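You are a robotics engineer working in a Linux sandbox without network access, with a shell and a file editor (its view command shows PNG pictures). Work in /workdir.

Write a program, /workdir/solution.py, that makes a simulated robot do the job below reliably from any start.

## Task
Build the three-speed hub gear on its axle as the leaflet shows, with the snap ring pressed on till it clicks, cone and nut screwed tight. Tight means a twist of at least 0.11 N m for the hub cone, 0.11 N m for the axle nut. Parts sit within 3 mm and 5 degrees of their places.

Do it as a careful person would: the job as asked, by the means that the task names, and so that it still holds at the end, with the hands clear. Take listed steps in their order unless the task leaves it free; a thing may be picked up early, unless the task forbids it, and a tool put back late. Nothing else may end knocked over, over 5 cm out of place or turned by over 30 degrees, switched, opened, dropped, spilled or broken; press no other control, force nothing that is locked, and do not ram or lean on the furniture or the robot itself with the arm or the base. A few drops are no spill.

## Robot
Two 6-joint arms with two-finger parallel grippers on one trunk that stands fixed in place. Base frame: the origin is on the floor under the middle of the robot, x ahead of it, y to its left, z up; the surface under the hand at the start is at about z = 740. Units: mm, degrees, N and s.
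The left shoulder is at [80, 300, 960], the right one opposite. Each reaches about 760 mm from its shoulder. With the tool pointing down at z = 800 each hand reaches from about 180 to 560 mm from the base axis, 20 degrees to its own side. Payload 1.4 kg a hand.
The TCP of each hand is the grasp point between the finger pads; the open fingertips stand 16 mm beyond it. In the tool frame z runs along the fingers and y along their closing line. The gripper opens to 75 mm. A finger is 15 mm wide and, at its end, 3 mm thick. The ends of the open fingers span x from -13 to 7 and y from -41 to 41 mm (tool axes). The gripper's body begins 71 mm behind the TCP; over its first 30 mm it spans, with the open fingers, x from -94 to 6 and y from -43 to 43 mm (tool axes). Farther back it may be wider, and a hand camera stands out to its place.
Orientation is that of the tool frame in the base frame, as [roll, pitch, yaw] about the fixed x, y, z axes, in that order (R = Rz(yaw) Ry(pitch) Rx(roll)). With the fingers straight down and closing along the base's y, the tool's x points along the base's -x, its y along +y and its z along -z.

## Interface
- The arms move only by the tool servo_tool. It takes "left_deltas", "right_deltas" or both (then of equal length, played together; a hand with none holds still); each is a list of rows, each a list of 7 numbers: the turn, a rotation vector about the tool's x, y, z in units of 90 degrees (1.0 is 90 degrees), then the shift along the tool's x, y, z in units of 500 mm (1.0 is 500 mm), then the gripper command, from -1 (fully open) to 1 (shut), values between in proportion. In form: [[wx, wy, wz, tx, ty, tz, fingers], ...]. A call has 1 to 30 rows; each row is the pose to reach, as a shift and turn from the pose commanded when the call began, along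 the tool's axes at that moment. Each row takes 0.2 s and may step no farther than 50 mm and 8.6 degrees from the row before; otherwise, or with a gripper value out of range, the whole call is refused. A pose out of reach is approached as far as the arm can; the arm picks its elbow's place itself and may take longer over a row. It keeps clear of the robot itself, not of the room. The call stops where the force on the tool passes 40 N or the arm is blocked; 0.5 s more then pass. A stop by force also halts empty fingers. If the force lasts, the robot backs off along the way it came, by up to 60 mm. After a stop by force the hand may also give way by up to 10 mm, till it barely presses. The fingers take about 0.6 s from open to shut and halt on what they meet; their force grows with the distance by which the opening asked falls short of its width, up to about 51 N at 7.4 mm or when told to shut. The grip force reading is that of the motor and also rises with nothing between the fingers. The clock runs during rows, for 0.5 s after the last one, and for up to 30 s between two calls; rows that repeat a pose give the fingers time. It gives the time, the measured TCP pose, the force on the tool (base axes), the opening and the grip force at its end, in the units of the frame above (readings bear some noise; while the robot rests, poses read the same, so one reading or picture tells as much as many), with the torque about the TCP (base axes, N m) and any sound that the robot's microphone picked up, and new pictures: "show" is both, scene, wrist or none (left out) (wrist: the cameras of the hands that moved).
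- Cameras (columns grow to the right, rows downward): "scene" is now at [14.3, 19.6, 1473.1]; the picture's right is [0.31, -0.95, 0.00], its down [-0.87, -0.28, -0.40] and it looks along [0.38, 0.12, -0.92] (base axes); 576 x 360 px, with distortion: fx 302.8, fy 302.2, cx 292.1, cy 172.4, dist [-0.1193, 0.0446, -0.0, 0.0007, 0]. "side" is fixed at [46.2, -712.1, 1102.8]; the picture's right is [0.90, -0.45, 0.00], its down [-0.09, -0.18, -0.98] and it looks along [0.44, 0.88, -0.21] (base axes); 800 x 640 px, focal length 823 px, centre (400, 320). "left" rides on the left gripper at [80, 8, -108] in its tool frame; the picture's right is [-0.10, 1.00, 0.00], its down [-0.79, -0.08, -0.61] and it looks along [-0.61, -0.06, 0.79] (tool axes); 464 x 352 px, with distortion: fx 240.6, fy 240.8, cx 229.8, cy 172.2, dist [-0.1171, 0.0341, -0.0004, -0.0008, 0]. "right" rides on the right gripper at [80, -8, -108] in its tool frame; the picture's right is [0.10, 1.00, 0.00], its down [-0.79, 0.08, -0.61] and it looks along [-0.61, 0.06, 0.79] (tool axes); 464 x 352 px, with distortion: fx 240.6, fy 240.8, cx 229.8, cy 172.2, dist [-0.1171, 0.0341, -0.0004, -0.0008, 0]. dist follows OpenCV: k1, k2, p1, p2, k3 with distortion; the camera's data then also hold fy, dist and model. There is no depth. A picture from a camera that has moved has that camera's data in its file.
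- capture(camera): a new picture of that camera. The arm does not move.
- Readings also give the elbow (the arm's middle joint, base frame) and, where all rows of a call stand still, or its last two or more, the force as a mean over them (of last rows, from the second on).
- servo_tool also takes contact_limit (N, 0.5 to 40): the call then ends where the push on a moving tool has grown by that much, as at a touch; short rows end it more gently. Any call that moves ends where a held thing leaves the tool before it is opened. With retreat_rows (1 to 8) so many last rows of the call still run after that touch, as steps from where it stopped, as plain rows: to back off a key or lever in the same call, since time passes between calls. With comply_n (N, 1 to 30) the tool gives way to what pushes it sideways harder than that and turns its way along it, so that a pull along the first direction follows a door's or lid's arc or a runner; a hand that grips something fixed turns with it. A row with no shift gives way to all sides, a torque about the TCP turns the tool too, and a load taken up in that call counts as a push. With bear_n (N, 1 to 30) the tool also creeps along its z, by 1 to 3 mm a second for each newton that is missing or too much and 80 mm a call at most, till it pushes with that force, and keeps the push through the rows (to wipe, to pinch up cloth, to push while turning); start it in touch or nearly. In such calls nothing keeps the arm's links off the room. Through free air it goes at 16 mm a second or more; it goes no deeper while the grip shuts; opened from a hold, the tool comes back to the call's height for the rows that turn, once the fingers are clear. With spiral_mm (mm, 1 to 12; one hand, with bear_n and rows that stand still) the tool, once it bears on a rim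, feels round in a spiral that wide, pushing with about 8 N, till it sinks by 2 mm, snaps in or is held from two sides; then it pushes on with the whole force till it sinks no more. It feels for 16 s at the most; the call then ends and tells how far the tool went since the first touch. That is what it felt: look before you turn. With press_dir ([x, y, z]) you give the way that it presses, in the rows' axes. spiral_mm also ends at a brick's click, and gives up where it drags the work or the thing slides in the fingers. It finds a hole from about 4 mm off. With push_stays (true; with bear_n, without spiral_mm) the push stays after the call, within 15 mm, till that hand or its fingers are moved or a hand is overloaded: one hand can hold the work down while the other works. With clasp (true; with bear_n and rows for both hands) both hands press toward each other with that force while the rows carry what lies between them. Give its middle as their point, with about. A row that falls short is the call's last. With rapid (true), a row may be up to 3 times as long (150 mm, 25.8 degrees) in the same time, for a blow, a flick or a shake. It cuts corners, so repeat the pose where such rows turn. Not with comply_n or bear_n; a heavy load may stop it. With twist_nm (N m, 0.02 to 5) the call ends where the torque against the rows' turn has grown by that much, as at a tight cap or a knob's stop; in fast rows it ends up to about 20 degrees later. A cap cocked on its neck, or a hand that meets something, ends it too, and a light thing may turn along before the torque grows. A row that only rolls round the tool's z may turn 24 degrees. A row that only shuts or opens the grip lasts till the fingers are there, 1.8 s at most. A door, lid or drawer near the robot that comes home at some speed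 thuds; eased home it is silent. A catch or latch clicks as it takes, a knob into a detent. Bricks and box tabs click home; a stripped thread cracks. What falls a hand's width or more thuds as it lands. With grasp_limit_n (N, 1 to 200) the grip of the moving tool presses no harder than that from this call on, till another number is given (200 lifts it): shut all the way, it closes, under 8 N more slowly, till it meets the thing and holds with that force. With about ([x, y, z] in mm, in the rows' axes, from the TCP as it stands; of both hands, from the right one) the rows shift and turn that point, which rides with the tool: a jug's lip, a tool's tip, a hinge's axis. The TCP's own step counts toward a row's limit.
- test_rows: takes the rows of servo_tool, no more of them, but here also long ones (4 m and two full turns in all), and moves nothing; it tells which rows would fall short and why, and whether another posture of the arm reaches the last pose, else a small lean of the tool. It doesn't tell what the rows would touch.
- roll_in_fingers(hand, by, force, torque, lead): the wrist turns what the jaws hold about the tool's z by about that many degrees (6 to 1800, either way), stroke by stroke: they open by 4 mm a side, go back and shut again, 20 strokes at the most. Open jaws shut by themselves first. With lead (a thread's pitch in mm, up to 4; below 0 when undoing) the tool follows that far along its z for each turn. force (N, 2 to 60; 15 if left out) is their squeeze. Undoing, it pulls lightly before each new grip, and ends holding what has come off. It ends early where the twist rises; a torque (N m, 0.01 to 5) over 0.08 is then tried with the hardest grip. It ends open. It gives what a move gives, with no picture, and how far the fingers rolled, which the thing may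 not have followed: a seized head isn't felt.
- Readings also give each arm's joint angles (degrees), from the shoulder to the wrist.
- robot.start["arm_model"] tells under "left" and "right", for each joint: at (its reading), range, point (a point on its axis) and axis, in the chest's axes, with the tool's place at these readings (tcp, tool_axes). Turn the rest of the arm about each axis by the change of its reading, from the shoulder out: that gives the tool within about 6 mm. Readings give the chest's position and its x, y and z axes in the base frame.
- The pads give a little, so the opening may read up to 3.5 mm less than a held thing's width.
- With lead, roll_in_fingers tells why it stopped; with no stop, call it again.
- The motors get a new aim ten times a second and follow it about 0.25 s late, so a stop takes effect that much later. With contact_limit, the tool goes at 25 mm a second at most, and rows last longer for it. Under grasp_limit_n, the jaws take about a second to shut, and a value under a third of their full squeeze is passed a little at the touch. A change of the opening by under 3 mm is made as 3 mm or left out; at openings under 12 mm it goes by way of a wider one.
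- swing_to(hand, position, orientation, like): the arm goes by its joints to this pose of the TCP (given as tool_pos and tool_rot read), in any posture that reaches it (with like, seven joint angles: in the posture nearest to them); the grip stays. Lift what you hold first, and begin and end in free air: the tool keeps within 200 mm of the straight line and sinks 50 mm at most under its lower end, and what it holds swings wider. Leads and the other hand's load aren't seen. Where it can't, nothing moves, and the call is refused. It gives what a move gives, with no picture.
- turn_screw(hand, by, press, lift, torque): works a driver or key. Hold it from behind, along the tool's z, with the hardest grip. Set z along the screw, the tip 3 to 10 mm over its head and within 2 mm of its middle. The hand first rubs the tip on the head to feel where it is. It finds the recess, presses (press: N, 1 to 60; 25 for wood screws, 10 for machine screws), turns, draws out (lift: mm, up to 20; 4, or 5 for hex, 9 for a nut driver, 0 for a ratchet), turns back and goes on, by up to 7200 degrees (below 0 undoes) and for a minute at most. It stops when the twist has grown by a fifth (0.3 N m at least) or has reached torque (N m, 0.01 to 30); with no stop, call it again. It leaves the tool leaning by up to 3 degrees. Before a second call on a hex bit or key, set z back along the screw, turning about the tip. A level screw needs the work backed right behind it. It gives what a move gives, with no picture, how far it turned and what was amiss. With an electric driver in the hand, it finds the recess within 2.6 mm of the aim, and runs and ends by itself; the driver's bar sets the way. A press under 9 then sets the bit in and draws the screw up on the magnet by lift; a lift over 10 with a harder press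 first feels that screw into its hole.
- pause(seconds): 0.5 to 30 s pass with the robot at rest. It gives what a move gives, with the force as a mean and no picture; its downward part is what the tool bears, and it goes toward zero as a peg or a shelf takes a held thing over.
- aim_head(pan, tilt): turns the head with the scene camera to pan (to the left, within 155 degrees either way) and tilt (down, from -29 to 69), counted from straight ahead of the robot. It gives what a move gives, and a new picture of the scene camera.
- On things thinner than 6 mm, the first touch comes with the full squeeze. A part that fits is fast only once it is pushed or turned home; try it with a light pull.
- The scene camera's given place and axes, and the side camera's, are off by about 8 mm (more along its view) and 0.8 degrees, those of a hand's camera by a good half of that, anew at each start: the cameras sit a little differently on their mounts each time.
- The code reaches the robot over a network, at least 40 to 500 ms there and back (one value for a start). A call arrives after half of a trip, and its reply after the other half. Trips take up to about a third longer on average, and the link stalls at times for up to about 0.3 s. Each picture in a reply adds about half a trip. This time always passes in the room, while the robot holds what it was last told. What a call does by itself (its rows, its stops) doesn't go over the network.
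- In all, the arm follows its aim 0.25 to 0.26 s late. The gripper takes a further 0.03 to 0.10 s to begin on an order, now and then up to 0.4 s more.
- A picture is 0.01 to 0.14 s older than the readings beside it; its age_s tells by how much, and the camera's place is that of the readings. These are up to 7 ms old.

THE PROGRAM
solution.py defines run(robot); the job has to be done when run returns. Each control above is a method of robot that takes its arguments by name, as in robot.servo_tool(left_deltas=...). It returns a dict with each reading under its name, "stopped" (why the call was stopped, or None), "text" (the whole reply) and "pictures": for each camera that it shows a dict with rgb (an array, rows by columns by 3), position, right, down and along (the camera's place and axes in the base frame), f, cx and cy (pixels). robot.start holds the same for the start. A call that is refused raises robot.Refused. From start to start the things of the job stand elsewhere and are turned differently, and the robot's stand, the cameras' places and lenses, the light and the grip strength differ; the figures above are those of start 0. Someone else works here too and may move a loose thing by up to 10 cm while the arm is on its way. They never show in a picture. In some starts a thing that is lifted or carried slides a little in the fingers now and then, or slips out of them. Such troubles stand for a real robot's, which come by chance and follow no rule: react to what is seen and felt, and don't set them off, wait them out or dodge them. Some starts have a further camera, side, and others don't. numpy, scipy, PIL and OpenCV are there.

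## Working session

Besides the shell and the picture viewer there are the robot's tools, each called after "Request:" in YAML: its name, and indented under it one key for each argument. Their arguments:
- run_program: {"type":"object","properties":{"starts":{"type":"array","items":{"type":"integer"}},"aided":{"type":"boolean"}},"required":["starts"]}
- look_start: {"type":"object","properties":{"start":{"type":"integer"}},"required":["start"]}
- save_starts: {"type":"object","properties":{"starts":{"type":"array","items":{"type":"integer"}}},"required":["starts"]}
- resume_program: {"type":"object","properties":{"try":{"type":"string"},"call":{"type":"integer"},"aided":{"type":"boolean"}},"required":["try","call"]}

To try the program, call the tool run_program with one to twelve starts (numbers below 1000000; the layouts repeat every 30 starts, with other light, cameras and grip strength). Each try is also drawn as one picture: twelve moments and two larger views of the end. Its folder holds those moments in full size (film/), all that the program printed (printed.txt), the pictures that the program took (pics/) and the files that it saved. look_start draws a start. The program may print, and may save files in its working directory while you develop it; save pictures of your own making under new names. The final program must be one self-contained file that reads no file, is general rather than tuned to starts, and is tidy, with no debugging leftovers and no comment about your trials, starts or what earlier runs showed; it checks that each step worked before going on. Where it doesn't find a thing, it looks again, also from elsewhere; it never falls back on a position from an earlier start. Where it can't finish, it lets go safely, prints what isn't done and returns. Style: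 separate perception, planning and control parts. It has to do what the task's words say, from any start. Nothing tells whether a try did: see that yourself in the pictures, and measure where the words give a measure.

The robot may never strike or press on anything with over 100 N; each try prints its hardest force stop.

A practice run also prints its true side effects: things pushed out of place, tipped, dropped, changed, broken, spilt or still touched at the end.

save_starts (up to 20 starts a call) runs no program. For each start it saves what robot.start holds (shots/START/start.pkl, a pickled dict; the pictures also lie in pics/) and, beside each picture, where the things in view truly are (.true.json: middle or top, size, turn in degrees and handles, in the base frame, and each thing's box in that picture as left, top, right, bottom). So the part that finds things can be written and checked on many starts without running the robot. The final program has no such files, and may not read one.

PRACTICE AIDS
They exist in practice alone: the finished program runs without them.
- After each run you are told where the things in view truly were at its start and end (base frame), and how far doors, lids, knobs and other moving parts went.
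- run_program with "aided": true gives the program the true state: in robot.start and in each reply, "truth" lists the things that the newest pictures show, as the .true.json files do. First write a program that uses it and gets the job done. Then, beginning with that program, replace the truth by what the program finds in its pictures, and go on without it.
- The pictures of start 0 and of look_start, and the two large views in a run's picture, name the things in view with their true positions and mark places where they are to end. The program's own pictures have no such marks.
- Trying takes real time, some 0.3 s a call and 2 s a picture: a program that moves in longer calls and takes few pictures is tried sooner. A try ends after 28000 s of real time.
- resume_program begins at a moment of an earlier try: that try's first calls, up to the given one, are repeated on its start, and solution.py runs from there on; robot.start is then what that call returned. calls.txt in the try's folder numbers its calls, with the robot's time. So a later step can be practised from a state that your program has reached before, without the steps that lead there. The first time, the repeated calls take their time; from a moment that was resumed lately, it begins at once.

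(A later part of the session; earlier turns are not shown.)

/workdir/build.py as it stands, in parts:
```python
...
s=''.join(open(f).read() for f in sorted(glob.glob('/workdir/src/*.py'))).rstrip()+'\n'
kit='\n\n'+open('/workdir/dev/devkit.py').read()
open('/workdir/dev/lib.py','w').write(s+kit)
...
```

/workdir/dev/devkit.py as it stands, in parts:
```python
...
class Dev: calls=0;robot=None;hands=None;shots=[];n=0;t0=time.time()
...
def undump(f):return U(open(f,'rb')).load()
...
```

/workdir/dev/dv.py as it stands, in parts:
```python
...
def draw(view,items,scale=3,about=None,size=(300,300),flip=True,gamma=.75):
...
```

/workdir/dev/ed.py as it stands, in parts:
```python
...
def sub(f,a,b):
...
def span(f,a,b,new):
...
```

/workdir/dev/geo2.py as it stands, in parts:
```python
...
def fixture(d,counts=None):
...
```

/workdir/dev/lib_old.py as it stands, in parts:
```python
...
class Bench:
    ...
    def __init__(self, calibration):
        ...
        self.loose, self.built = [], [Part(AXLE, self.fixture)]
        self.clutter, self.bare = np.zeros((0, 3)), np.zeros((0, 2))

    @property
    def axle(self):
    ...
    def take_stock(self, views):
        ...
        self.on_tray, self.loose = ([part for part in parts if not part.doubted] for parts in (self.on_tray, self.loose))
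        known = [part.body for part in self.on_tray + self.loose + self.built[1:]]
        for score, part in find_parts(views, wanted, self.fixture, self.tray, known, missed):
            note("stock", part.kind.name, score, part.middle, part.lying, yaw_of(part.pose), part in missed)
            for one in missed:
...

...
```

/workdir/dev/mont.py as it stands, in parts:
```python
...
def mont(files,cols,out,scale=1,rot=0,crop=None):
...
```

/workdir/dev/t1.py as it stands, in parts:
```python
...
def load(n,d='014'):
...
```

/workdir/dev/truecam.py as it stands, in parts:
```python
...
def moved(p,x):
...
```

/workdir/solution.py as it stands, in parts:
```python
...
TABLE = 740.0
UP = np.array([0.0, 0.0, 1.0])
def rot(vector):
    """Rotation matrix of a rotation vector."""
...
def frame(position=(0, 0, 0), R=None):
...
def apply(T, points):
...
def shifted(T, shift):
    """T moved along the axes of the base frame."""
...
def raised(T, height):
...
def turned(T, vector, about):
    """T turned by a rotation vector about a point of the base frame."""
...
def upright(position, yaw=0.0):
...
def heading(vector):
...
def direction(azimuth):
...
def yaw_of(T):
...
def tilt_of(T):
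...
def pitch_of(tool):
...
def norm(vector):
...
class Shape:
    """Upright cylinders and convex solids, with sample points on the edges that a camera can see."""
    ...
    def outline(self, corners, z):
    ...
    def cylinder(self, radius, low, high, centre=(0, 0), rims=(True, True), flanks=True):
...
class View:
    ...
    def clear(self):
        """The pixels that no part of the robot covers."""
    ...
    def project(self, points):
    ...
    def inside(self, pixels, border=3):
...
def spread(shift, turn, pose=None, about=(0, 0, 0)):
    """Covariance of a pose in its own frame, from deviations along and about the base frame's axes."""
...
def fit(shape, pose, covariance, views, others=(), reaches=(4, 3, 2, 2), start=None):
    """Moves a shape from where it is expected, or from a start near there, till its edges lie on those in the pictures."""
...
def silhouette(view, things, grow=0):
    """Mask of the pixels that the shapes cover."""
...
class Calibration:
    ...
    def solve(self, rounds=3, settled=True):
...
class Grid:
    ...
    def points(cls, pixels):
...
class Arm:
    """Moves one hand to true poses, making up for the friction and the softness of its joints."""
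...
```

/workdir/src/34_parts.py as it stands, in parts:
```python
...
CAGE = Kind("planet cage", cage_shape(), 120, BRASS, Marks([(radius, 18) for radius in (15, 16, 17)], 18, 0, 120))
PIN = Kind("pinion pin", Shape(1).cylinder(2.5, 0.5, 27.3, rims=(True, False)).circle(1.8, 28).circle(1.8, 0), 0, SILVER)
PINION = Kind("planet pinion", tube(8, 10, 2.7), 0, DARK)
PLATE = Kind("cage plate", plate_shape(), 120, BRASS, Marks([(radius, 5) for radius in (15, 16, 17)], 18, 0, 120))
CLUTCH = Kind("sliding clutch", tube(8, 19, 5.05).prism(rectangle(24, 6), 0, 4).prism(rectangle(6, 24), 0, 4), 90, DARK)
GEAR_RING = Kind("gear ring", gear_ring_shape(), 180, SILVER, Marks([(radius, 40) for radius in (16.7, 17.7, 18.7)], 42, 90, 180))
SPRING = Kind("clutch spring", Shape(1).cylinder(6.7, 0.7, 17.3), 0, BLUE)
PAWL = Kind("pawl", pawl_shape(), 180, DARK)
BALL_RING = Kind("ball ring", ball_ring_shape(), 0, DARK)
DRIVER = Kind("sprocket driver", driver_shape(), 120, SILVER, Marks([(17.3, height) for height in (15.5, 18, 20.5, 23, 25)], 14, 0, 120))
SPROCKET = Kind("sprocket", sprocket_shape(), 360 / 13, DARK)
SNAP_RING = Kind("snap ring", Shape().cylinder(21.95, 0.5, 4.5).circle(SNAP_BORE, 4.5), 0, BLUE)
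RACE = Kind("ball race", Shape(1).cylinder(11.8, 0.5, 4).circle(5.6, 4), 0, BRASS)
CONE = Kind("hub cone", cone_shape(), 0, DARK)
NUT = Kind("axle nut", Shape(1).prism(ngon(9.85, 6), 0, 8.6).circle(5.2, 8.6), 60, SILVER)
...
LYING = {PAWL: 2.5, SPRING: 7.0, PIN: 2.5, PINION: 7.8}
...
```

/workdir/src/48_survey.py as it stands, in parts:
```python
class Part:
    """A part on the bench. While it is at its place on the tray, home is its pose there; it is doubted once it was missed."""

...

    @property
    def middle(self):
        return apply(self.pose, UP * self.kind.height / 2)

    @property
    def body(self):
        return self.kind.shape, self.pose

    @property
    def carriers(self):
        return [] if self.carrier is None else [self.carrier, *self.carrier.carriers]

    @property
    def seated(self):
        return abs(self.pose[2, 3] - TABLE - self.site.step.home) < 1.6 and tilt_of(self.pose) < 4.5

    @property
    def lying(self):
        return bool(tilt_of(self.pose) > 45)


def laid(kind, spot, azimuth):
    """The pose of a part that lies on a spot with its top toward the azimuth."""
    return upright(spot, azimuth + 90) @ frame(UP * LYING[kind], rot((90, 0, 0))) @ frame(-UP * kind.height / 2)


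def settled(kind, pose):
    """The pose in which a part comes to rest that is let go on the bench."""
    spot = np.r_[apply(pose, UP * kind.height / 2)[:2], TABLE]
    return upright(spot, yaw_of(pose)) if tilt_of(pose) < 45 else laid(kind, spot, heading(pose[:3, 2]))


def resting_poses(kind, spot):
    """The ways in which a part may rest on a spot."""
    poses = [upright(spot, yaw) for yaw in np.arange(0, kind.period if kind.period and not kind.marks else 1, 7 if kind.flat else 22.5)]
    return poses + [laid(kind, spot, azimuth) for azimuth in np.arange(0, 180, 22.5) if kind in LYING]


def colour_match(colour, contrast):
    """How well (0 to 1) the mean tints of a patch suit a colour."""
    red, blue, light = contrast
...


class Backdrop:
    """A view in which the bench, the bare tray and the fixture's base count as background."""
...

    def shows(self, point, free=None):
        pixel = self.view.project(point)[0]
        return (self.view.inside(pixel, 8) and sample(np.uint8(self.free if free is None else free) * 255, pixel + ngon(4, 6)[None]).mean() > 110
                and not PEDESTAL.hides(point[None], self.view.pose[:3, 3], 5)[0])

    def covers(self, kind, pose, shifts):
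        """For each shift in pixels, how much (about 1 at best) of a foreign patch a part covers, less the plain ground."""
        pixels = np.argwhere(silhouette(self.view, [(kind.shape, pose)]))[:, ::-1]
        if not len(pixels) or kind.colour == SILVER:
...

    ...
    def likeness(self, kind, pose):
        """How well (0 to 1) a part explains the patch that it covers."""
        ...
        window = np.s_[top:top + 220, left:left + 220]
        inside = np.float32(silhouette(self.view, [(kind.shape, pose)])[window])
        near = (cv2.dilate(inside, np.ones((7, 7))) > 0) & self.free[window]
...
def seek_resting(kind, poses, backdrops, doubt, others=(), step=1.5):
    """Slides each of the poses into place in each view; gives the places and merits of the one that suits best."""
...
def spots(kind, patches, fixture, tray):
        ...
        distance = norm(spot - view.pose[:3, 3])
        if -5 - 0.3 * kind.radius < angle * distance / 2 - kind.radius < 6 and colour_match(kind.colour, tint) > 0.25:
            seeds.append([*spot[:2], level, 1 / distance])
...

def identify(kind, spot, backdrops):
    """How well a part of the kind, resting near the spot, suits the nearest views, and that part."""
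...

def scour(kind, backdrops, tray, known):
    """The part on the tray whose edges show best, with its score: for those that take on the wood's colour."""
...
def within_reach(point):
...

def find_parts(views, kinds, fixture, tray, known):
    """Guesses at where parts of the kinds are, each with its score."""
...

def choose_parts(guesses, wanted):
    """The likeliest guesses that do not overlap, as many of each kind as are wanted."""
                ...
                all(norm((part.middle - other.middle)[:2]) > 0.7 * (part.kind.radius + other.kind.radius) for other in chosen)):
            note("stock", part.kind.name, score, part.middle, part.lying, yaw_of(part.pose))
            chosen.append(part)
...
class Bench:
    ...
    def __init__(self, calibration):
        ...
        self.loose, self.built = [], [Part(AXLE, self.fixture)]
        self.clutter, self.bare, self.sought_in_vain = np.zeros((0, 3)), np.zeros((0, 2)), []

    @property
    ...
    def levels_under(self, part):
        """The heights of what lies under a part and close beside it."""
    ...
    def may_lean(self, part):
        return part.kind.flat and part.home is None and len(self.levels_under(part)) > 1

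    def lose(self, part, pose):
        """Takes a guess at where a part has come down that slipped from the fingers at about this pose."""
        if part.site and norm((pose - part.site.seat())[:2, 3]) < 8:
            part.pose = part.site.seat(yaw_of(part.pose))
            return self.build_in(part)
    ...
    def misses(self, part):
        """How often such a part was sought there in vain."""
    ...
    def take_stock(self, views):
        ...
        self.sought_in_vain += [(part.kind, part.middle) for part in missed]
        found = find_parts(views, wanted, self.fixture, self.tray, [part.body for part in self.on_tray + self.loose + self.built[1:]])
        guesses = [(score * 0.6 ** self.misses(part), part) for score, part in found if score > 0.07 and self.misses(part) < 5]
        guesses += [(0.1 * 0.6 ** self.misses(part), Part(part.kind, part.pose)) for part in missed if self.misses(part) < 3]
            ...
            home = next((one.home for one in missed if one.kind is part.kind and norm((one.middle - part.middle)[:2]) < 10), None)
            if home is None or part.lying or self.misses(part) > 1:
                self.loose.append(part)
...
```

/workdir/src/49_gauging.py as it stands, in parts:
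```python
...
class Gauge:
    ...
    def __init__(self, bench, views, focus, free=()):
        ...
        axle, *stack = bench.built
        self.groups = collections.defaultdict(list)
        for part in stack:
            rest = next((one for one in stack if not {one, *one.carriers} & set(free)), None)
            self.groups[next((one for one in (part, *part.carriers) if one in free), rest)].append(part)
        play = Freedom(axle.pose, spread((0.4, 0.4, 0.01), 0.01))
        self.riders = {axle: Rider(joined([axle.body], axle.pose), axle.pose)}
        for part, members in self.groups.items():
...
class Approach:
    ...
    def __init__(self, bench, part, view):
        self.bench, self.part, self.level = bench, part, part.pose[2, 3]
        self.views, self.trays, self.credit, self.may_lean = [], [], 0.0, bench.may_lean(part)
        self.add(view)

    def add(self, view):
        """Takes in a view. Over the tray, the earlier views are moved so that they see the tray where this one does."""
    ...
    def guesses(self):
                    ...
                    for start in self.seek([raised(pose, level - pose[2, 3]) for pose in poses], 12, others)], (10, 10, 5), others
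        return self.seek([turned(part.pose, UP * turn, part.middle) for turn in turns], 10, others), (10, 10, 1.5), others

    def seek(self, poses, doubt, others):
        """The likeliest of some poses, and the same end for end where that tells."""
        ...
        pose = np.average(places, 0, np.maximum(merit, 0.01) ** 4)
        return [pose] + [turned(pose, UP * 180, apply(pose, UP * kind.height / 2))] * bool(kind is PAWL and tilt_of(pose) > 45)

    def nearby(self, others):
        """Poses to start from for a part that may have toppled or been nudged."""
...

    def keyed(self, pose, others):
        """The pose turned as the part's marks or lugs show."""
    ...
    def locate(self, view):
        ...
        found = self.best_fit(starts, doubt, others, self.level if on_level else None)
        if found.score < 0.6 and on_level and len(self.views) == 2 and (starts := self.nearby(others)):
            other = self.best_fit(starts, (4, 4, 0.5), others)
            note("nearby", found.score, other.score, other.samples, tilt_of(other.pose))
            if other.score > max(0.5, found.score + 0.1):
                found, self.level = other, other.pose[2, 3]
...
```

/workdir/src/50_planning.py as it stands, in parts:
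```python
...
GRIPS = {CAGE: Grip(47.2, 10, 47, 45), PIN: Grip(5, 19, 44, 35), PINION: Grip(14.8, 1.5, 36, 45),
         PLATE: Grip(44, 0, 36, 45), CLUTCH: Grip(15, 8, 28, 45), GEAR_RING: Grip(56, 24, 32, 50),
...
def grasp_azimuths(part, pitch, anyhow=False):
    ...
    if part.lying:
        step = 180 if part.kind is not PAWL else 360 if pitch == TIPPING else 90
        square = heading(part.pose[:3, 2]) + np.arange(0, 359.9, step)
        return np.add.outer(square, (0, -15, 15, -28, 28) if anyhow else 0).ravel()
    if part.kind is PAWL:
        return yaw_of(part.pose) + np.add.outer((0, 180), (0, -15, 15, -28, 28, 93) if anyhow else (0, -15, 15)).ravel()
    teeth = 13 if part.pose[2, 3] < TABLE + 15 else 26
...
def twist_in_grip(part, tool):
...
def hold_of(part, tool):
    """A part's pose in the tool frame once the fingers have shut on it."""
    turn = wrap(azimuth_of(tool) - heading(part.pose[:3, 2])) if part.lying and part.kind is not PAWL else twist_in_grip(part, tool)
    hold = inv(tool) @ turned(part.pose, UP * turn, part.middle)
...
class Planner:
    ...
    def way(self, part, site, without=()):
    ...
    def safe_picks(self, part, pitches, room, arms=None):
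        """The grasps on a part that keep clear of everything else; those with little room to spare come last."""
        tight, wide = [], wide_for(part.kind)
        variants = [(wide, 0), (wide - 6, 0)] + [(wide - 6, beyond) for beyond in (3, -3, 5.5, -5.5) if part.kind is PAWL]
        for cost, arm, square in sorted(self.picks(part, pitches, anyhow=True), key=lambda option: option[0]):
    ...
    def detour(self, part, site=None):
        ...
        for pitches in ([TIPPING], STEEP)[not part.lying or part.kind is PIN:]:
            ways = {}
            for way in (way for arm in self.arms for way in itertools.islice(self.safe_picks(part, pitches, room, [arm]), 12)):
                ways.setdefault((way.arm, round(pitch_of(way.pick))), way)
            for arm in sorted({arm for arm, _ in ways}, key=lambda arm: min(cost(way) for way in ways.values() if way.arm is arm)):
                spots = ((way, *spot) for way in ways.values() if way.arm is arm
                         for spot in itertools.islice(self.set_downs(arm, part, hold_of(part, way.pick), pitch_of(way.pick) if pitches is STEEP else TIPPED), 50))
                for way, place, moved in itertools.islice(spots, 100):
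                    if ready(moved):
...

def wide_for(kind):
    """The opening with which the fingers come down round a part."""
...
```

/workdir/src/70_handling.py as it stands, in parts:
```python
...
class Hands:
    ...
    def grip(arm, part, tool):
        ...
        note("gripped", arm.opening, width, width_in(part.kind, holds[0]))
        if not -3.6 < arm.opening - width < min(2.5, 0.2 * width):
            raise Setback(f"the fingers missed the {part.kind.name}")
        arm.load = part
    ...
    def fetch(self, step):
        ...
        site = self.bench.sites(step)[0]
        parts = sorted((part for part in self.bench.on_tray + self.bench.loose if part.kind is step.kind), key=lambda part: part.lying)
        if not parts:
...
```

View /workdir/pics/a.png

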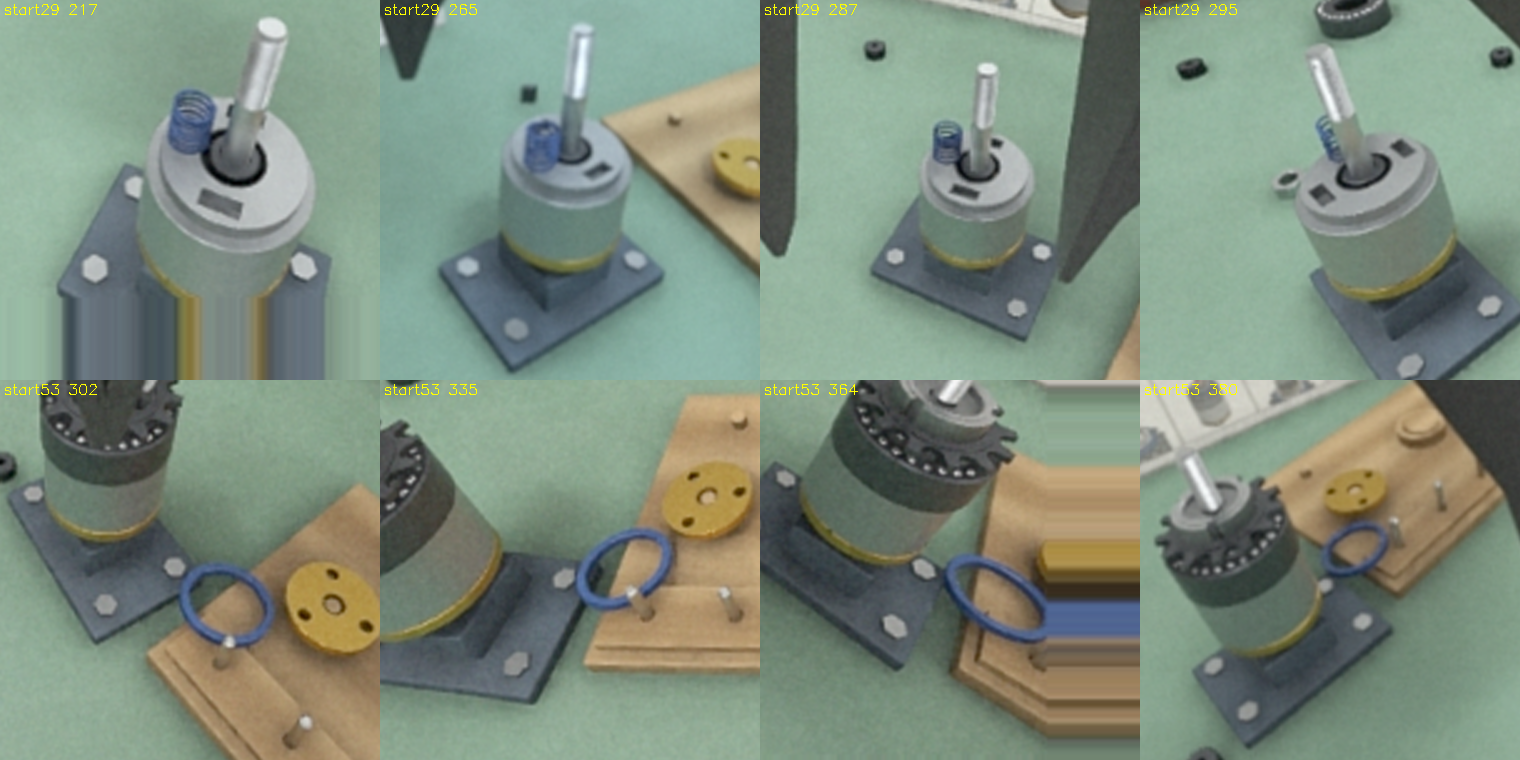

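```bash
cd /workdir/dev; cat ../src/10_geometry.py | grep -v '^$' | sed -n 1,200p | grep -A3 "^def \(tilt_of\|yaw_of\|azimuth_of\|pitch_of\|leaning\|turned\|upright\|unit\)"; grep -n "LYING\|\.lying\|resting_poses\|settled(\|laid(" ../src/*.py | grep -v "48_survey" | cut -c8-150
```

```text
def turned(T, vector, about):
    """T turned by a rotation vector about a point of the base frame."""
    return frame(about, rot(vector)) @ frame(-np.asarray(about, float)) @ T
def between(A, B, part):
--
def upright(position, yaw=0.0):
    return frame(position, rot(UP * yaw))
def leaning(position, azimuth, pitch):
    """Tool pose with a level closing line, the fingers leaning out by pitch toward azimuth."""
    return frame(position, rot(UP * azimuth) @ rot((0, -pitch, 0)) @ np.diag([-1.0, 1.0, -1.0]))
def heading(vector):
--
def yaw_of(T):
    return np.degrees(np.arctan2(T[1, 0] - T[0, 1], T[0, 0] + T[1, 1]))
def tilt_of(T):
    return np.degrees(np.arccos(np.clip(T[2, 2], -1, 1)))
def azimuth_of(tool):
    return heading(tool[:3, 1]) - 90
def pitch_of(tool):
    return np.degrees(np.arctan2(tool[:3, 2] @ direction(azimuth_of(tool)), -tool[2, 2]))
def wrap(angle, period=360.0):
    return (angle + period / 2) % period - period / 2
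--
def unit(vector):
    return vector / norm(vector)
def ngon(radius, corners, phase=0.0, centre=(0, 0)):
    angles = np.radians(phase) + np.arange(corners) * 2 * np.pi / corners
34_parts.py:92:LYING = {PAWL: 2.5, SPRING: 7.0, PIN: 2.5, PINION: 7.8}
49_gauging.py:169:        turns = np.arange(0, 180, 12) if part.lying else np.arange(0, kind.period if kind.period and not kind.marks else 1, 7
49_gauging.py:189:        poses = [pose for spot in spots for pose in resting_poses(kind, spot)]
50_planning.py:21:    if part.lying:
50_planning.py:23:        point = part.middle + direction(azimuth) * toward_top * (pitch == TIPPING) - UP * min(LYING[kind] + 0.3, 5)
50_planning.py:30:    if part.lying:
50_planning.py:44:    if part.lying:
50_planning.py:51:    turn = wrap(azimuth_of(tool) - heading(part.pose[:3, 2])) if part.lying and part.kind is not PAWL else twist_in_grip(part
50_planning.py:203:        if part.lying and part.kind is not PIN or self.bench.may_lean(part):
50_planning.py:207:        for cost, arm, pick in self.picks(part, [TIPPING] if part.lying else pitches_for(part.kind)):
50_planning.py:229:                    yield tool, Part(part.kind, settled(part.kind, tool @ hold))
50_planning.py:251:            if moved.lying and (moved.kind is not PIN or site is None):
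50_planning.py:261:        for pitches in ([TIPPING], STEEP)[not part.lying or part.kind is PIN:]:
70_handling.py:110:            moved = part.lying != before.lying or norm(part.middle - before.middle) > 16
70_handling.py:115:            if (np.abs(miss) < np.array([2.2, 1.8, 5 if part.lying else 1.1]) + 0.4 * max(0, attempt - 2)).all():
70_handling.py:121:            if attempt > 1 and miss[2] < 2.5 and not part.lying:
70_handling.py:139:        if part.lying and part.kind is PIN:
70_handling.py:147:        arm.grip(0, grasp_limit_n=14 if part.lying else GRIPS[part.kind].force)
70_handling.py:169:        part.pose = settled(part.kind, arm.tool @ arm.hold)
70_handling.py:353:        parts = sorted((part for part in self.bench.on_tray + self.bench.loose if part.kind is step.kind), key=lambda part: 
```

```bash
cd /workdir/dev; cat > e.py <<'E'
from ed import *
sub('34_parts.py','''LYING = {PAWL: 2.5, SPRING: 7.0, PIN: 2.5, PINION: 7.8}
''','''TOPPLED = {PIN: [90], PINION: [90], SPRING: [90], PAWL: [90], NUT: [90], CAGE: [180], CLUTCH: [100, 180],
           GEAR_RING: [90, 180], BALL_RING: [90, 180], DRIVER: [52, 107, 180], CONE: [90, 180]}
UNSTEADY, REVERSIBLE = (PIN, PINION, SPRING, PAWL), (PIN, PINION, SPRING, NUT)
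BORES = {kind: Shape().cylinder(radius, 2, 3) for kind, radius in ((PLATE, 4), (SPROCKET, 15.5), (SNAP_RING, 17), (RACE, 4.5))}
''')
f='48_survey.py'
span(f,'''    @property
    def lying(self):''','def colour_match','''    @property
    def toppled(self):
        return bool(tilt_of(self.pose) > 45)

    @property
    def lying(self):
        """Whether it has toppled on to its side rather than its head."""
        return bool(45 < tilt_of(self.pose) < 150)


def laid(kind, spot, azimuth, tilt):
    """The pose of a part that rests on a spot, tipped toward the azimuth."""
    pose = upright((0, 0, 0), azimuth + 90) @ frame((0, 0, 0), rot((tilt, 0, 0))) @ upright(-UP * kind.height / 2, 45 * (kind is CLUTCH))
    return shifted(pose, spot - UP * apply(pose, np.concatenate(kind.shape.hulls))[:, 2].min())


def settled(kind, pose):
    """The pose in which a part comes to rest that is let go on the bench."""
    spot = np.r_[apply(pose, UP * kind.height / 2)[:2], TABLE]
    tilt = min([0, *TOPPLED.get(kind, ())], key=lambda tilt: abs(tilt - tilt_of(pose)))
    return laid(kind, spot, heading(pose[:3, 2]), tilt) if tilt else upright(spot, yaw_of(pose))


def telling_turns(kind, step):
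    """The turns about its axis that change a part's outline."""
    return np.arange(0, kind.period if kind.period and not kind.marks else 1, 7 if kind.flat else step)


def resting_poses(kind, spot, fallen=False):
    """The ways in which a part may rest on a spot; a steady one topples only by a fall."""
    poses = [upright(spot, yaw) for yaw in telling_turns(kind, 22.5)]
    for tilt in TOPPLED.get(kind, ()) if fallen or kind in UNSTEADY else ():
        azimuths = telling_turns(kind, 22.5) if tilt == 180 else np.arange(0, 180 if kind in (*REVERSIBLE, PAWL) else 360, 22.5)
        poses += [laid(kind, spot, azimuth, tilt) for azimuth in azimuths]
    return poses


def leanings(pose):
    """The pose, and the same as it may lean on something."""
    tilts = [0 * UP] + [tilt * direction(azimuth) for tilt in (13, 26) for azimuth in np.arange(0, 360, 45) + tilt]
    return [turned(pose, tilt, pose[:3, 3]) for tilt in tilts]


def imprint(view, kind, pose):
    """Mask of the pixels that a part covers, without those that show through a flat part's bore."""
    mask = silhouette(view, [(kind.shape, pose)])
    return mask & ~silhouette(view, [(BORES[kind], pose)]) if kind.flat else mask


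''')
sub(f,'pixels = np.argwhere(silhouette(self.view, [(kind.shape, pose)]))[:, ::-1]','pixels = np.argwhere(imprint(self.view, kind, pose))[:, ::-1]')
sub(f,'inside = np.float32(silhouette(self.view, [(kind.shape, pose)])[window])','inside = np.float32(imprint(self.view, kind, pose)[window])')
sub(f,"if -5 - 0.3 * kind.radius < angle * distance / 2 - kind.radius < 6 and colour_match","if 0.7 * kind.radius - 5 < angle * distance / 2 < max(kind.radius, 0.4 * kind.height) + 6 and colour_match")
span(f,'def identify(','def scour(','''def crossing(eyes, points, weights):
    """The point that lies nearest to the lines of sight through some points, and not far from those points."""
    across = [weight * (1.01 * np.eye(3) - np.outer(ray, ray)) for ray, weight in zip(map(unit, np.subtract(points, eyes)), weights)]
    return np.linalg.solve(sum(across), sum(map(np.matmul, across, points)))


def identify(kind, spot, backdrops, fallen):
    """How well a part of the kind, resting near the spot, suits the nearest views, and that part."""
    backdrops = sorted(backdrops, key=lambda one: norm(one.view.pose[:3, 3] - spot))
    near = list(itertools.islice((one for one in backdrops if one.shows(spot + kind.shows_at * UP, one.view.clear if fallen else one.free)), 4))
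    if not near:
        return 0.0, None
    poses, loose, scores, places = resting_poses(kind, spot, fallen), fallen and kind.flat, [], []
    poses = [one for pose in poses for one in leanings(raised(pose, 5))] if loose else poses
    for one, (start, _) in zip(near, seek_resting(kind, poses, near, 6 + (0.2 + 0.2 * loose) * kind.radius, step=1 + 0.5 * fallen)):
        one.view.slack = 0.01
        found = fit(kind.shape, start, spread((2, 2, 0.1 + 4 * loose), (0.1 + 5 * loose,) * 2 + (8,), start), [one.view], reaches=(2, 2))
        scores.append(one.likeness(kind, found.pose) * found.score)
        places.append(found.pose[:3, 3])
    weights = np.square(scores) + 1e-9
    place = crossing([one.view.pose[:3, 3] for one in near], places, weights) if loose else np.average(places, 0, weights)
    return sum(sorted(scores)[-3:]) / (min(3, len(scores)) + 0.3), Part(kind, frame(place, start[:3, :3]))


''')
sub(f,"    def shows(self, point, free=None):","    def shows(self, point, free):")
sub(f,"np.uint8(self.free if free is None else free)","np.uint8(free)")
span(f,'def find_parts(','def choose_parts','''def find_parts(views, kinds, fixture, tray, known, falls):
    """Guesses at where parts of the kinds are, each with its score; those that fell are not far from where they did."""
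    def likelihood(part):
        from_axle, from_fall = (norm((part.middle - point)[:2]) for point in (fixture[:3, 3], falls.get(part.kind, part.middle)))
        return np.interp(from_axle, (460, 560), (1, 0.3)) * np.interp(from_fall, (150, 330), (1, 0.4))

    backdrops = [Backdrop(view, fixture, tray, known) for view in views]
    patches = [(one.view, patch) for one in backdrops for patch in one.patches()]
    guesses = [identify(kind, spot, backdrops, kind in falls) for kind in kinds for spot in spots(kind, patches, fixture, tray) if within_reach(spot)]
    guesses += [scour(kind, backdrops, tray, known) for kind in kinds if kind in (PIN, RACE)]
    return [(score * likelihood(part), part) for score, part in guesses if part]


''')
sub(f,'part.middle, part.lying, yaw_of(part.pose))','part.middle, tilt_of(part.pose), yaw_of(part.pose))')
sub(f,'''        self.clutter, self.bare, self.sought_in_vain = np.zeros((0, 3)), np.zeros((0, 2)), []
''','''        self.clutter, self.bare = np.zeros((0, 3)), np.zeros((0, 2))
        self.sought_in_vain, self.falls = [], {}
''')
sub(f,"return part.kind.flat and part.home is None and len(self.levels_under(part)) > 1","return part.kind.flat and part.home is None and (len(self.levels_under(part)) > 1 or tilt_of(part.pose) > 4)")
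sub(f,'''        if part.site and norm((pose - part.site.seat())[:2, 3]) < 8:
''','''        self.falls[part.kind] = pose[:3, 3]
        if part.site and norm((pose - part.site.seat())[:2, 3]) < 8:
''')
sub(f,'''        found = find_parts(views, wanted, self.fixture, self.tray, [part.body for part in self.on_tray + self.loose + self.built[1:]])
''','''        known = [part.body for part in self.on_tray + self.loose + self.built[1:]]
        found = find_parts(views, wanted, self.fixture, self.tray, known, self.falls)
''')
sub(f,"if home is None or part.lying or self.misses(part) > 1:","if home is None or tilt_of(part.pose) > 8 or self.misses(part) > 1:")
f='49_gauging.py'
sub(f,'''        self.views, self.trays, self.credit, self.may_lean = [], [], 0.0, bench.may_lean(part)
''','''        self.views, self.trays, self.credit = [], [], 0.0
        self.may_lean, self.fallen = bench.may_lean(part), part.kind in bench.falls
''')
span(f,"        turns = np.arange(0, 180, 12) if part.lying","        return self.seek([turned(part.pose, UP * turn",'''        turns = np.arange(0, 180, 12) if part.lying else telling_turns(kind, 12)
        if self.may_lean:
            poses = [pose for turn in turns for pose in leanings(upright(part.pose[:3, 3], yaw_of(part.pose) + turn))]
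            levels = [*self.bench.levels_under(part), self.level]
            return [start for level in np.arange(min(levels), max(levels) + 4, 4)
                    for start in self.seek([raised(pose, level - self.level) for pose in poses], 12, others)], (10, 10, 5), others
''')
sub(f,"* bool(kind is PAWL and tilt_of(pose) > 45)","* (Part(kind, pose).lying and kind not in REVERSIBLE)")
span(f,"        poses = [pose for spot in spots for pose in resting_poses(kind, spot)]","    def keyed",'''        groups = collections.defaultdict(list)
        for pose in (pose for spot in spots for pose in resting_poses(kind, spot, self.fallen)):
            groups[round(tilt_of(pose))].append(pose)
        return [start for group in groups.values() for start in self.seek(group, 7, others)]

''')
sub(f,'''        if found.score < 0.6 and on_level and len(self.views) == 2 and (starts := self.nearby(others)):
''','''        unsure = self.fallen and self.part.kind not in UNSTEADY
        if (found.score < 0.6 or unsure) and on_level and len(self.views) == 2 and (starts := self.nearby(others)):
''')
sub(f,"if other.score > max(0.5, found.score + 0.1):","if other.score > max(0.5, found.score + (0.02 if unsure else 0.1)):")
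f='50_planning.py'
sub(f,'''    if part.lying:
        toward_top = max(kind.height / 10, GRIPS[kind].tip - kind.height / 2)
        point = part.middle + direction(azimuth) * toward_top * (pitch == TIPPING) - UP * min(LYING[kind] + 0.3, 5)
''','''    if part.toppled:
        toward_top = max(kind.height / 10, GRIPS[kind].tip - kind.height / 2) * (part.lying and pitch == TIPPING)
        point = part.middle + direction(azimuth) * toward_top - UP * min(GRIPS[kind].width / 2 + 0.3, 5)
''')
sub(f,'''        step = 180 if part.kind is not PAWL else 360 if pitch == TIPPING else 90
''','''        step = 180 if part.kind in REVERSIBLE else 360 if pitch == TIPPING else 90 if part.kind is PAWL else 180
''')
sub(f,'''    if part.kind is PAWL:
        return yaw_of(part.pose) + np.add''','''    if part.toppled:
        return np.arange(0, 360, 12.0)
    if part.kind is PAWL:
        return yaw_of(part.pose) + np.add''')
sub(f,"if part.lying and part.kind is not PAWL else twist_in_grip(part, tool)","if part.lying and part.kind in REVERSIBLE else twist_in_grip(part, tool)")
sub(f,"        if part.lying and part.kind is not PIN or self.bench","        if part.toppled and part.kind is not PIN or self.bench")
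sub(f,"            if moved.lying and (moved.kind is not PIN or site is None):","            if moved.toppled and (moved.kind is not PIN or site is None):")
sub(f,"[not part.lying or part.kind is PIN:]","[not part.toppled or part.kind is PIN:]")
sub(f,'''                spots = ((way, *spot) for way in ways.values() if way.arm is arm
                         for spot in itertools.islice(self.set_downs(arm, part, hold_of(part, way.pick), pitch_of(way.pick) if pitches is STEEP else TIPPED), 50))
''','''                spots = ((way, *spot) for way in ways.values() if way.arm is arm
                         for spot in itertools.islice(self.set_downs(arm, part, hold_of(part, way.pick), pitch_of(way.pick) + righting), 50))
''')
sub(f,'''            ways = {}
''','''            ways, righting = {}, 0 if pitches is STEEP else min(tilt_of(part.pose), TIPPED - TIPPING)
''')
sub(f,"        tight, wide = [], wide_for(part.kind)\n","        tight, wide = [], wide_for(part.kind, part.toppled)\n")
span(f,"def wide_for(kind):","",'''def wide_for(kind, toppled=False):
    """The opening with which the fingers come down round a part."""
    return min(Arm.WIDE, GRIPS[kind].width + 22 if kind is PAWL else (2 * kind.radius if toppled else GRIPS[kind].width) + 16)
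''')
f='70_handling.py'
sub(f,"moved = part.lying != before.lying or norm","moved = abs(tilt_of(part.pose) - tilt_of(before.pose)) > 30 or norm")
sub(f,"5 if part.lying else 1.1","5 if part.toppled else 1.1")
sub(f,"miss[2] < 2.5 and not part.lying:","miss[2] < 2.5 and not part.toppled:")
sub(f,"grasp_limit_n=14 if part.lying else","grasp_limit_n=14 if part.toppled else")
sub(f,'''        if not -3.6 < arm.opening - width < min(2.5, 0.2 * width):
''','''        widest = 2 * part.kind.radius if part.toppled and part.kind is not PAWL else width
        if not width - 3.6 < arm.opening < widest + min(2.5, 0.2 * width):
''')
sub(f,"key=lambda part: part.lying)","key=lambda part: part.toppled)")
add('dev/devkit.py',"Bench.falls={}\n")
E
./py e.py; tail -3 ../src/50_planning.py; cd ..; ./build.py x1.py; cd dev; python lint.py ../solution.py | tail; cat > t32.py <<'E'
# replay a recovery's stock-taking: t32.py RUNDIR:setbackCall:sweepCall ...
from dv import *
ims=[]
for a in sys.argv[1:]:
    d,cp,sw=a.split(':');_,h=undump(f'../runs/{d}/cp_setback{cp}.pkl');Dev.hands=h;b=h.bench;b.falls={};V=undump(f'../runs/{d}/sweep{sw}.pkl');t=time.time()
    for arm in h.arms:
        if arm.load:kind=arm.load.kind;b.lose(arm.load,arm.tool@arm.hold);arm.load=None
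    known=[q.body for q in b.on_tray+b.loose+b.built[1:] if not q.doubted]
    G=sorted(find_parts(V,[kind],b.fixture,b.tray,known,b.falls),key=lambda g:-g[0])
    print(d,kind.name,b.falls[kind].round(),[(round(float(s),2),p.middle.round().astype(int).tolist(),round(tilt_of(p.pose))) for s,p in G[:3]],round(time.time()-t),flush=True)
    if G:
        q=G[0][1];p=q.middle
        for v in [v for v in sorted(V,key=lambda v:norm(v.pose[:3,3]-p)) if v.inside(v.project(p)[0],10) and v.clear[tuple(v.project(p)[0].astype(int)[::-1])]][:2]:ims.append(draw(v,[q.body],3,p,(240,240)))
mont(ims,6,'../pics/a.png')
E
for f in ../runs/06[0467]_start*/log.txt; do awk -v f=$f 'BEGIN{split(f,a,"/")} /SETBACK/{c=0} /SETBACK/ && /test drop|left the tool/{c=substr($1,2)} /stock/ && c{printf "%s:%s:%s ", a[3],c,substr($1,2); c=0}' $f; done > drops.txt; cat drops.txt
```

```text
def wide_for(kind, toppled=False):
    """The opening with which the fingers come down round a part."""
    return min(Arm.WIDE, GRIPS[kind].width + 22 if kind is PAWL else (2 * kind.radius if toppled else GRIPS[kind].width) + 16)
undefined set()
unused ['persistent_id', 'reducer_override', 'persistent_load']
self-calls []
060_start32:156:240 060_start32:1359:1443 064_start148:1476:1561 066_start12:830:913 066_start17:1077:1160 066_start176:234:317 066_start24:921:1005 066_start24:1501:1585 066_start24:1711:1794 066_start24:2053:2137 066_start29:166:250 066_start29:272:355 066_start29:987:1071 067_start12:212:295 067_start12:1876:1960 067_start12:1982:2065 067_start12:2629:2712 067_start17:235:318 067_start17:455:539 067_start17:850:933 067_start17:1589:1673 067_start176:417:501 067_start176:828:911 067_start176:1280:1363 067_start178:160:244 067_start178:365:448 067_start178:1081:1164 067_start18:428:511 067_start24:363:446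 067_start24:976:1059 067_start24:1225:1309 067_start24:1495:1579 067_start29:349:432 067_start44:357:440 067_start44:769:852 067_start44:1463:1546 067_start49:269:352 067_start53:357:440 067_start53:835:918 067_start53:1187:1270 
```

```bash
cd /workdir/dev; L=""; for a in $(cat drops.txt); do IFS=: read d c s <<< "$a"; [ -f ../runs/$d/sweep$s.pkl ] && L="$L $a"; done; echo $L > drops.txt; echo $L | wc -w; set -- $L; sed -i "s#mont(ims,6,'../pics/a.png')#mont(ims,8,os.environ.get('OUT','../pics/a.png'))#; s/(240,240)/(190,190)/" t32.py; rm -f ../pics/a.png ../pics/b.png; (timeout 570 ./py t32.py ${@:1:19} > o1.txt 2>&1 &  OUT=../pics/b.png timeout 570 ./py t32.py ${@:20} > o2.txt 2>&1; wait); cat o1.txt o2.txt | cut -c5-170
```

```text
40
start32 planet cage [406.  36. 784.] [(0.58, [400, 40, 749], 0), (0.0, [504, -177, 759], 180), (0.0, [498, -158, 749], 180)] 1
start32 hub cone [496.  35. 783.] [(0.37, [464, 29, 747], 0), (0.06, [328, -502, 747], 0), (0.04, [438, -543, 747], 0)] 4
start148 pawl [362.  -1. 913.] [(0.16, [191, -108, 742], 90), (0.02, [306, -408, 742], 90), (0.01, [410, -522, 747], 0)] 4
start12 sliding clutch [439. 101. 928.] [(0.39, [485, 103, 750], 0), (0.04, [301, -314, 750], 100), (0.03, [419, -352, 750], 100)] 9
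start17 sprocket [488. -81. 941.] [(0.23, [588, -114, 748], 13), (0.01, [488, -387, 763], 26), (0.01, [483, -392, 771], 26)] 16
start176 planet cage [ 295. -172.  863.] [(0.58, [285, -158, 749], 0), (0.01, [578, -220, 759], 0), (0.0, [525, 518, 749], 0)] 1
start24 pawl [625. -57. 782.] [(0.16, [656, -66, 743], 90), (0.03, [458, -395, 742], 90), (0.02, [520, -32, 743], 90)] 4
start24 pawl [366. 178. 740.] [(0.28, [363, 171, 743], 90), (0.03, [473, -406, 742], 90), (0.02, [493, -398, 743], 90)] 5
start24 ball ring [453. 127. 921.] [(0.54, [484, 165, 750], 0), (0.05, [466, -400, 769], 90), (0.04, [474, -400, 769], 90)] 5
start24 ball race [ 432. -234.  805.] [(0.2, [465, -228, 752], 0), (0.02, [456, -138, 762], 26), (0.02, [597, 526, 749], 26)] 7
start29 planet cage [384. -72. 784.] [(0.57, [382, -69, 749], 0), (0.03, [677, 388, 749], 0), (0.02, [656, 382, 749], 180)] 2
start29 planet cage [387. -75. 932.] [(0.44, [371, -104, 749], 180), (0.07, [382, -91, 749], 0), (0.02, [550, -202, 759], 180)] 1
start29 clutch spring [595. -44. 781.] [(0.59, [596, -43, 749], 0)] 1
start12 sliding clutch [396.  98. 918.] [(0.25, [492, 118, 750], 100), (0.04, [414, -354, 750], 100), (0.03, [304, -311, 750], 100)] 8
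start12 sprocket [ 376. -111.  806.] [(0.24, [380, -112, 762], 0), (0.02, [276, 601, 743], 13), (0.02, [426, -340, 768], 26)] 31
start12 sprocket [337.  49. 844.] [(0.01, [414, -353, 775], 26), (0.01, [435, -369, 778], 26), (0.01, [428, -349, 777], 26)] 24
start12 hub cone [374. 146. 916.] [(0.5, [327, 226, 747], 0), (0.25, [489, 121, 752], 90), (0.06, [301, -312, 747], 0)] 9
start17 sliding clutch [457. 123. 907.] [(0.38, [534, 175, 750], 0), (0.04, [484, -387, 750], 100), (0.03, [476, -381, 750], 100)] 9
start17 clutch spring [592. -17. 785.] [(0.58, [600, -15, 749], 0)] 1
start17 sprocket [492. -96. 945.] [(0.22, [519, -121, 758], 26), (0.03, [481, -380, 777], 26), (0.02, [487, -397, 769], 26)] 18
start17 hub cone [478. 283. 786.] [(0.58, [482, 283, 747], 0), (0.06, [365, -348, 747], 0), (0.04, [557, -391, 747], 0)] 6
start176 clutch spring [ 527. -494.  783.] [(0.55, [528, -496, 749], 0), (0.0, [424, -85, 747], 90)] 1
start176 sprocket driver [403. -93. 922.] [(0.54, [385, -31, 753], 180), (0.02, [355, -619, 761], 107), (0.0, [356, -585, 761], 107)] 3
start176 axle nut [436.  76. 853.] [(0.53, [391, 165, 744], 0), (0.03, [359, -614, 749], 90), (0.02, [426, 336, 749], 90)] 2
start178 clutch spring [402. -33. 809.] [(0.15, [413, -6, 756], 0)] 1
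start178 sliding clutch [505. 141. 864.] [(0.38, [500, 143, 749], 0), (0.04, [276, 493, 750], 100), (0.03, [309, -415, 750], 100)] 10
start178 hub cone [320. 298. 823.] [(0.55, [308, 313, 747], 0), (0.05, [304, -409, 747], 0), (0.04, [443, -455, 747], 0)] 6
start18 clutch spring [546. 120. 938.] [] 1
start24 clutch spring [420.  95. 912.] [(0.0, [470, -556, 749], 0), (0.0, [423, -653, 749], 0)] 1
start24 snap ring [472. -24. 880.] [(0.28, [501, -99, 754], 0), (0.0, [440, -562, 745], 26), (0.0, [430, -647, 740], 26)] 2
start24 hub cone [274.  62. 786.] [(0.57, [274, 61, 747], 0), (0.06, [352, -359, 747], 0), (0.05, [463, -399, 747], 0)] 6
start24 axle nut [447. 193. 784.] [(0.59, [451, 192, 744], 0), (0.02, [349, -429, 749], 90), (0.02, [360, -490, 744], 0)] 3
start29 clutch spring [494. -55. 915.] [(0.0, [599, -44, 747], 90), (0.0, [530, -121, 747], 90), (0.0, [533, 77, 747], 90)] 1
start44 clutch spring [575. 250. 872.] [(0.61, [573, 249, 749], 0), (0.0, [473, -594, 747], 90)] 1
start44 sprocket [443.  96. 925.] [(0.14, [450, -8, 759], 13), (0.02, [484, -338, 777], 26), (0.01, [494, -332, 769], 26)] 26
start44 ball race [426. 148. 912.] [(0.22, [428, 75, 741], 13), (0.11, [449, -11, 752], 0), (0.03, [583, 597, 748], 26)] 8
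start49 sliding clutch [440. 135. 832.] [(0.38, [409, 205, 750], 0), (0.03, [499, -554, 750], 100), (0.03, [492, -550, 750], 100)] 6
start53 clutch spring [ 570. -169.  859.] [(0.5, [598, -246, 759], 0), (0.0, [513, -54, 747], 90), (0.0, [493, -57, 747], 90)] 1
start53 snap ring [494. -41. 908.] [(0.2, [546, -81, 755], 13), (0.15, [549, -81, 752], 13), (0.01, [555, -70, 748], 13)] 2
start53 hub cone [593.  61. 857.] [(0.49, [648, 124, 747], 0), (0.06, [427, -455, 747], 0), (0.05, [540, -492, 747], 0)] 5
```

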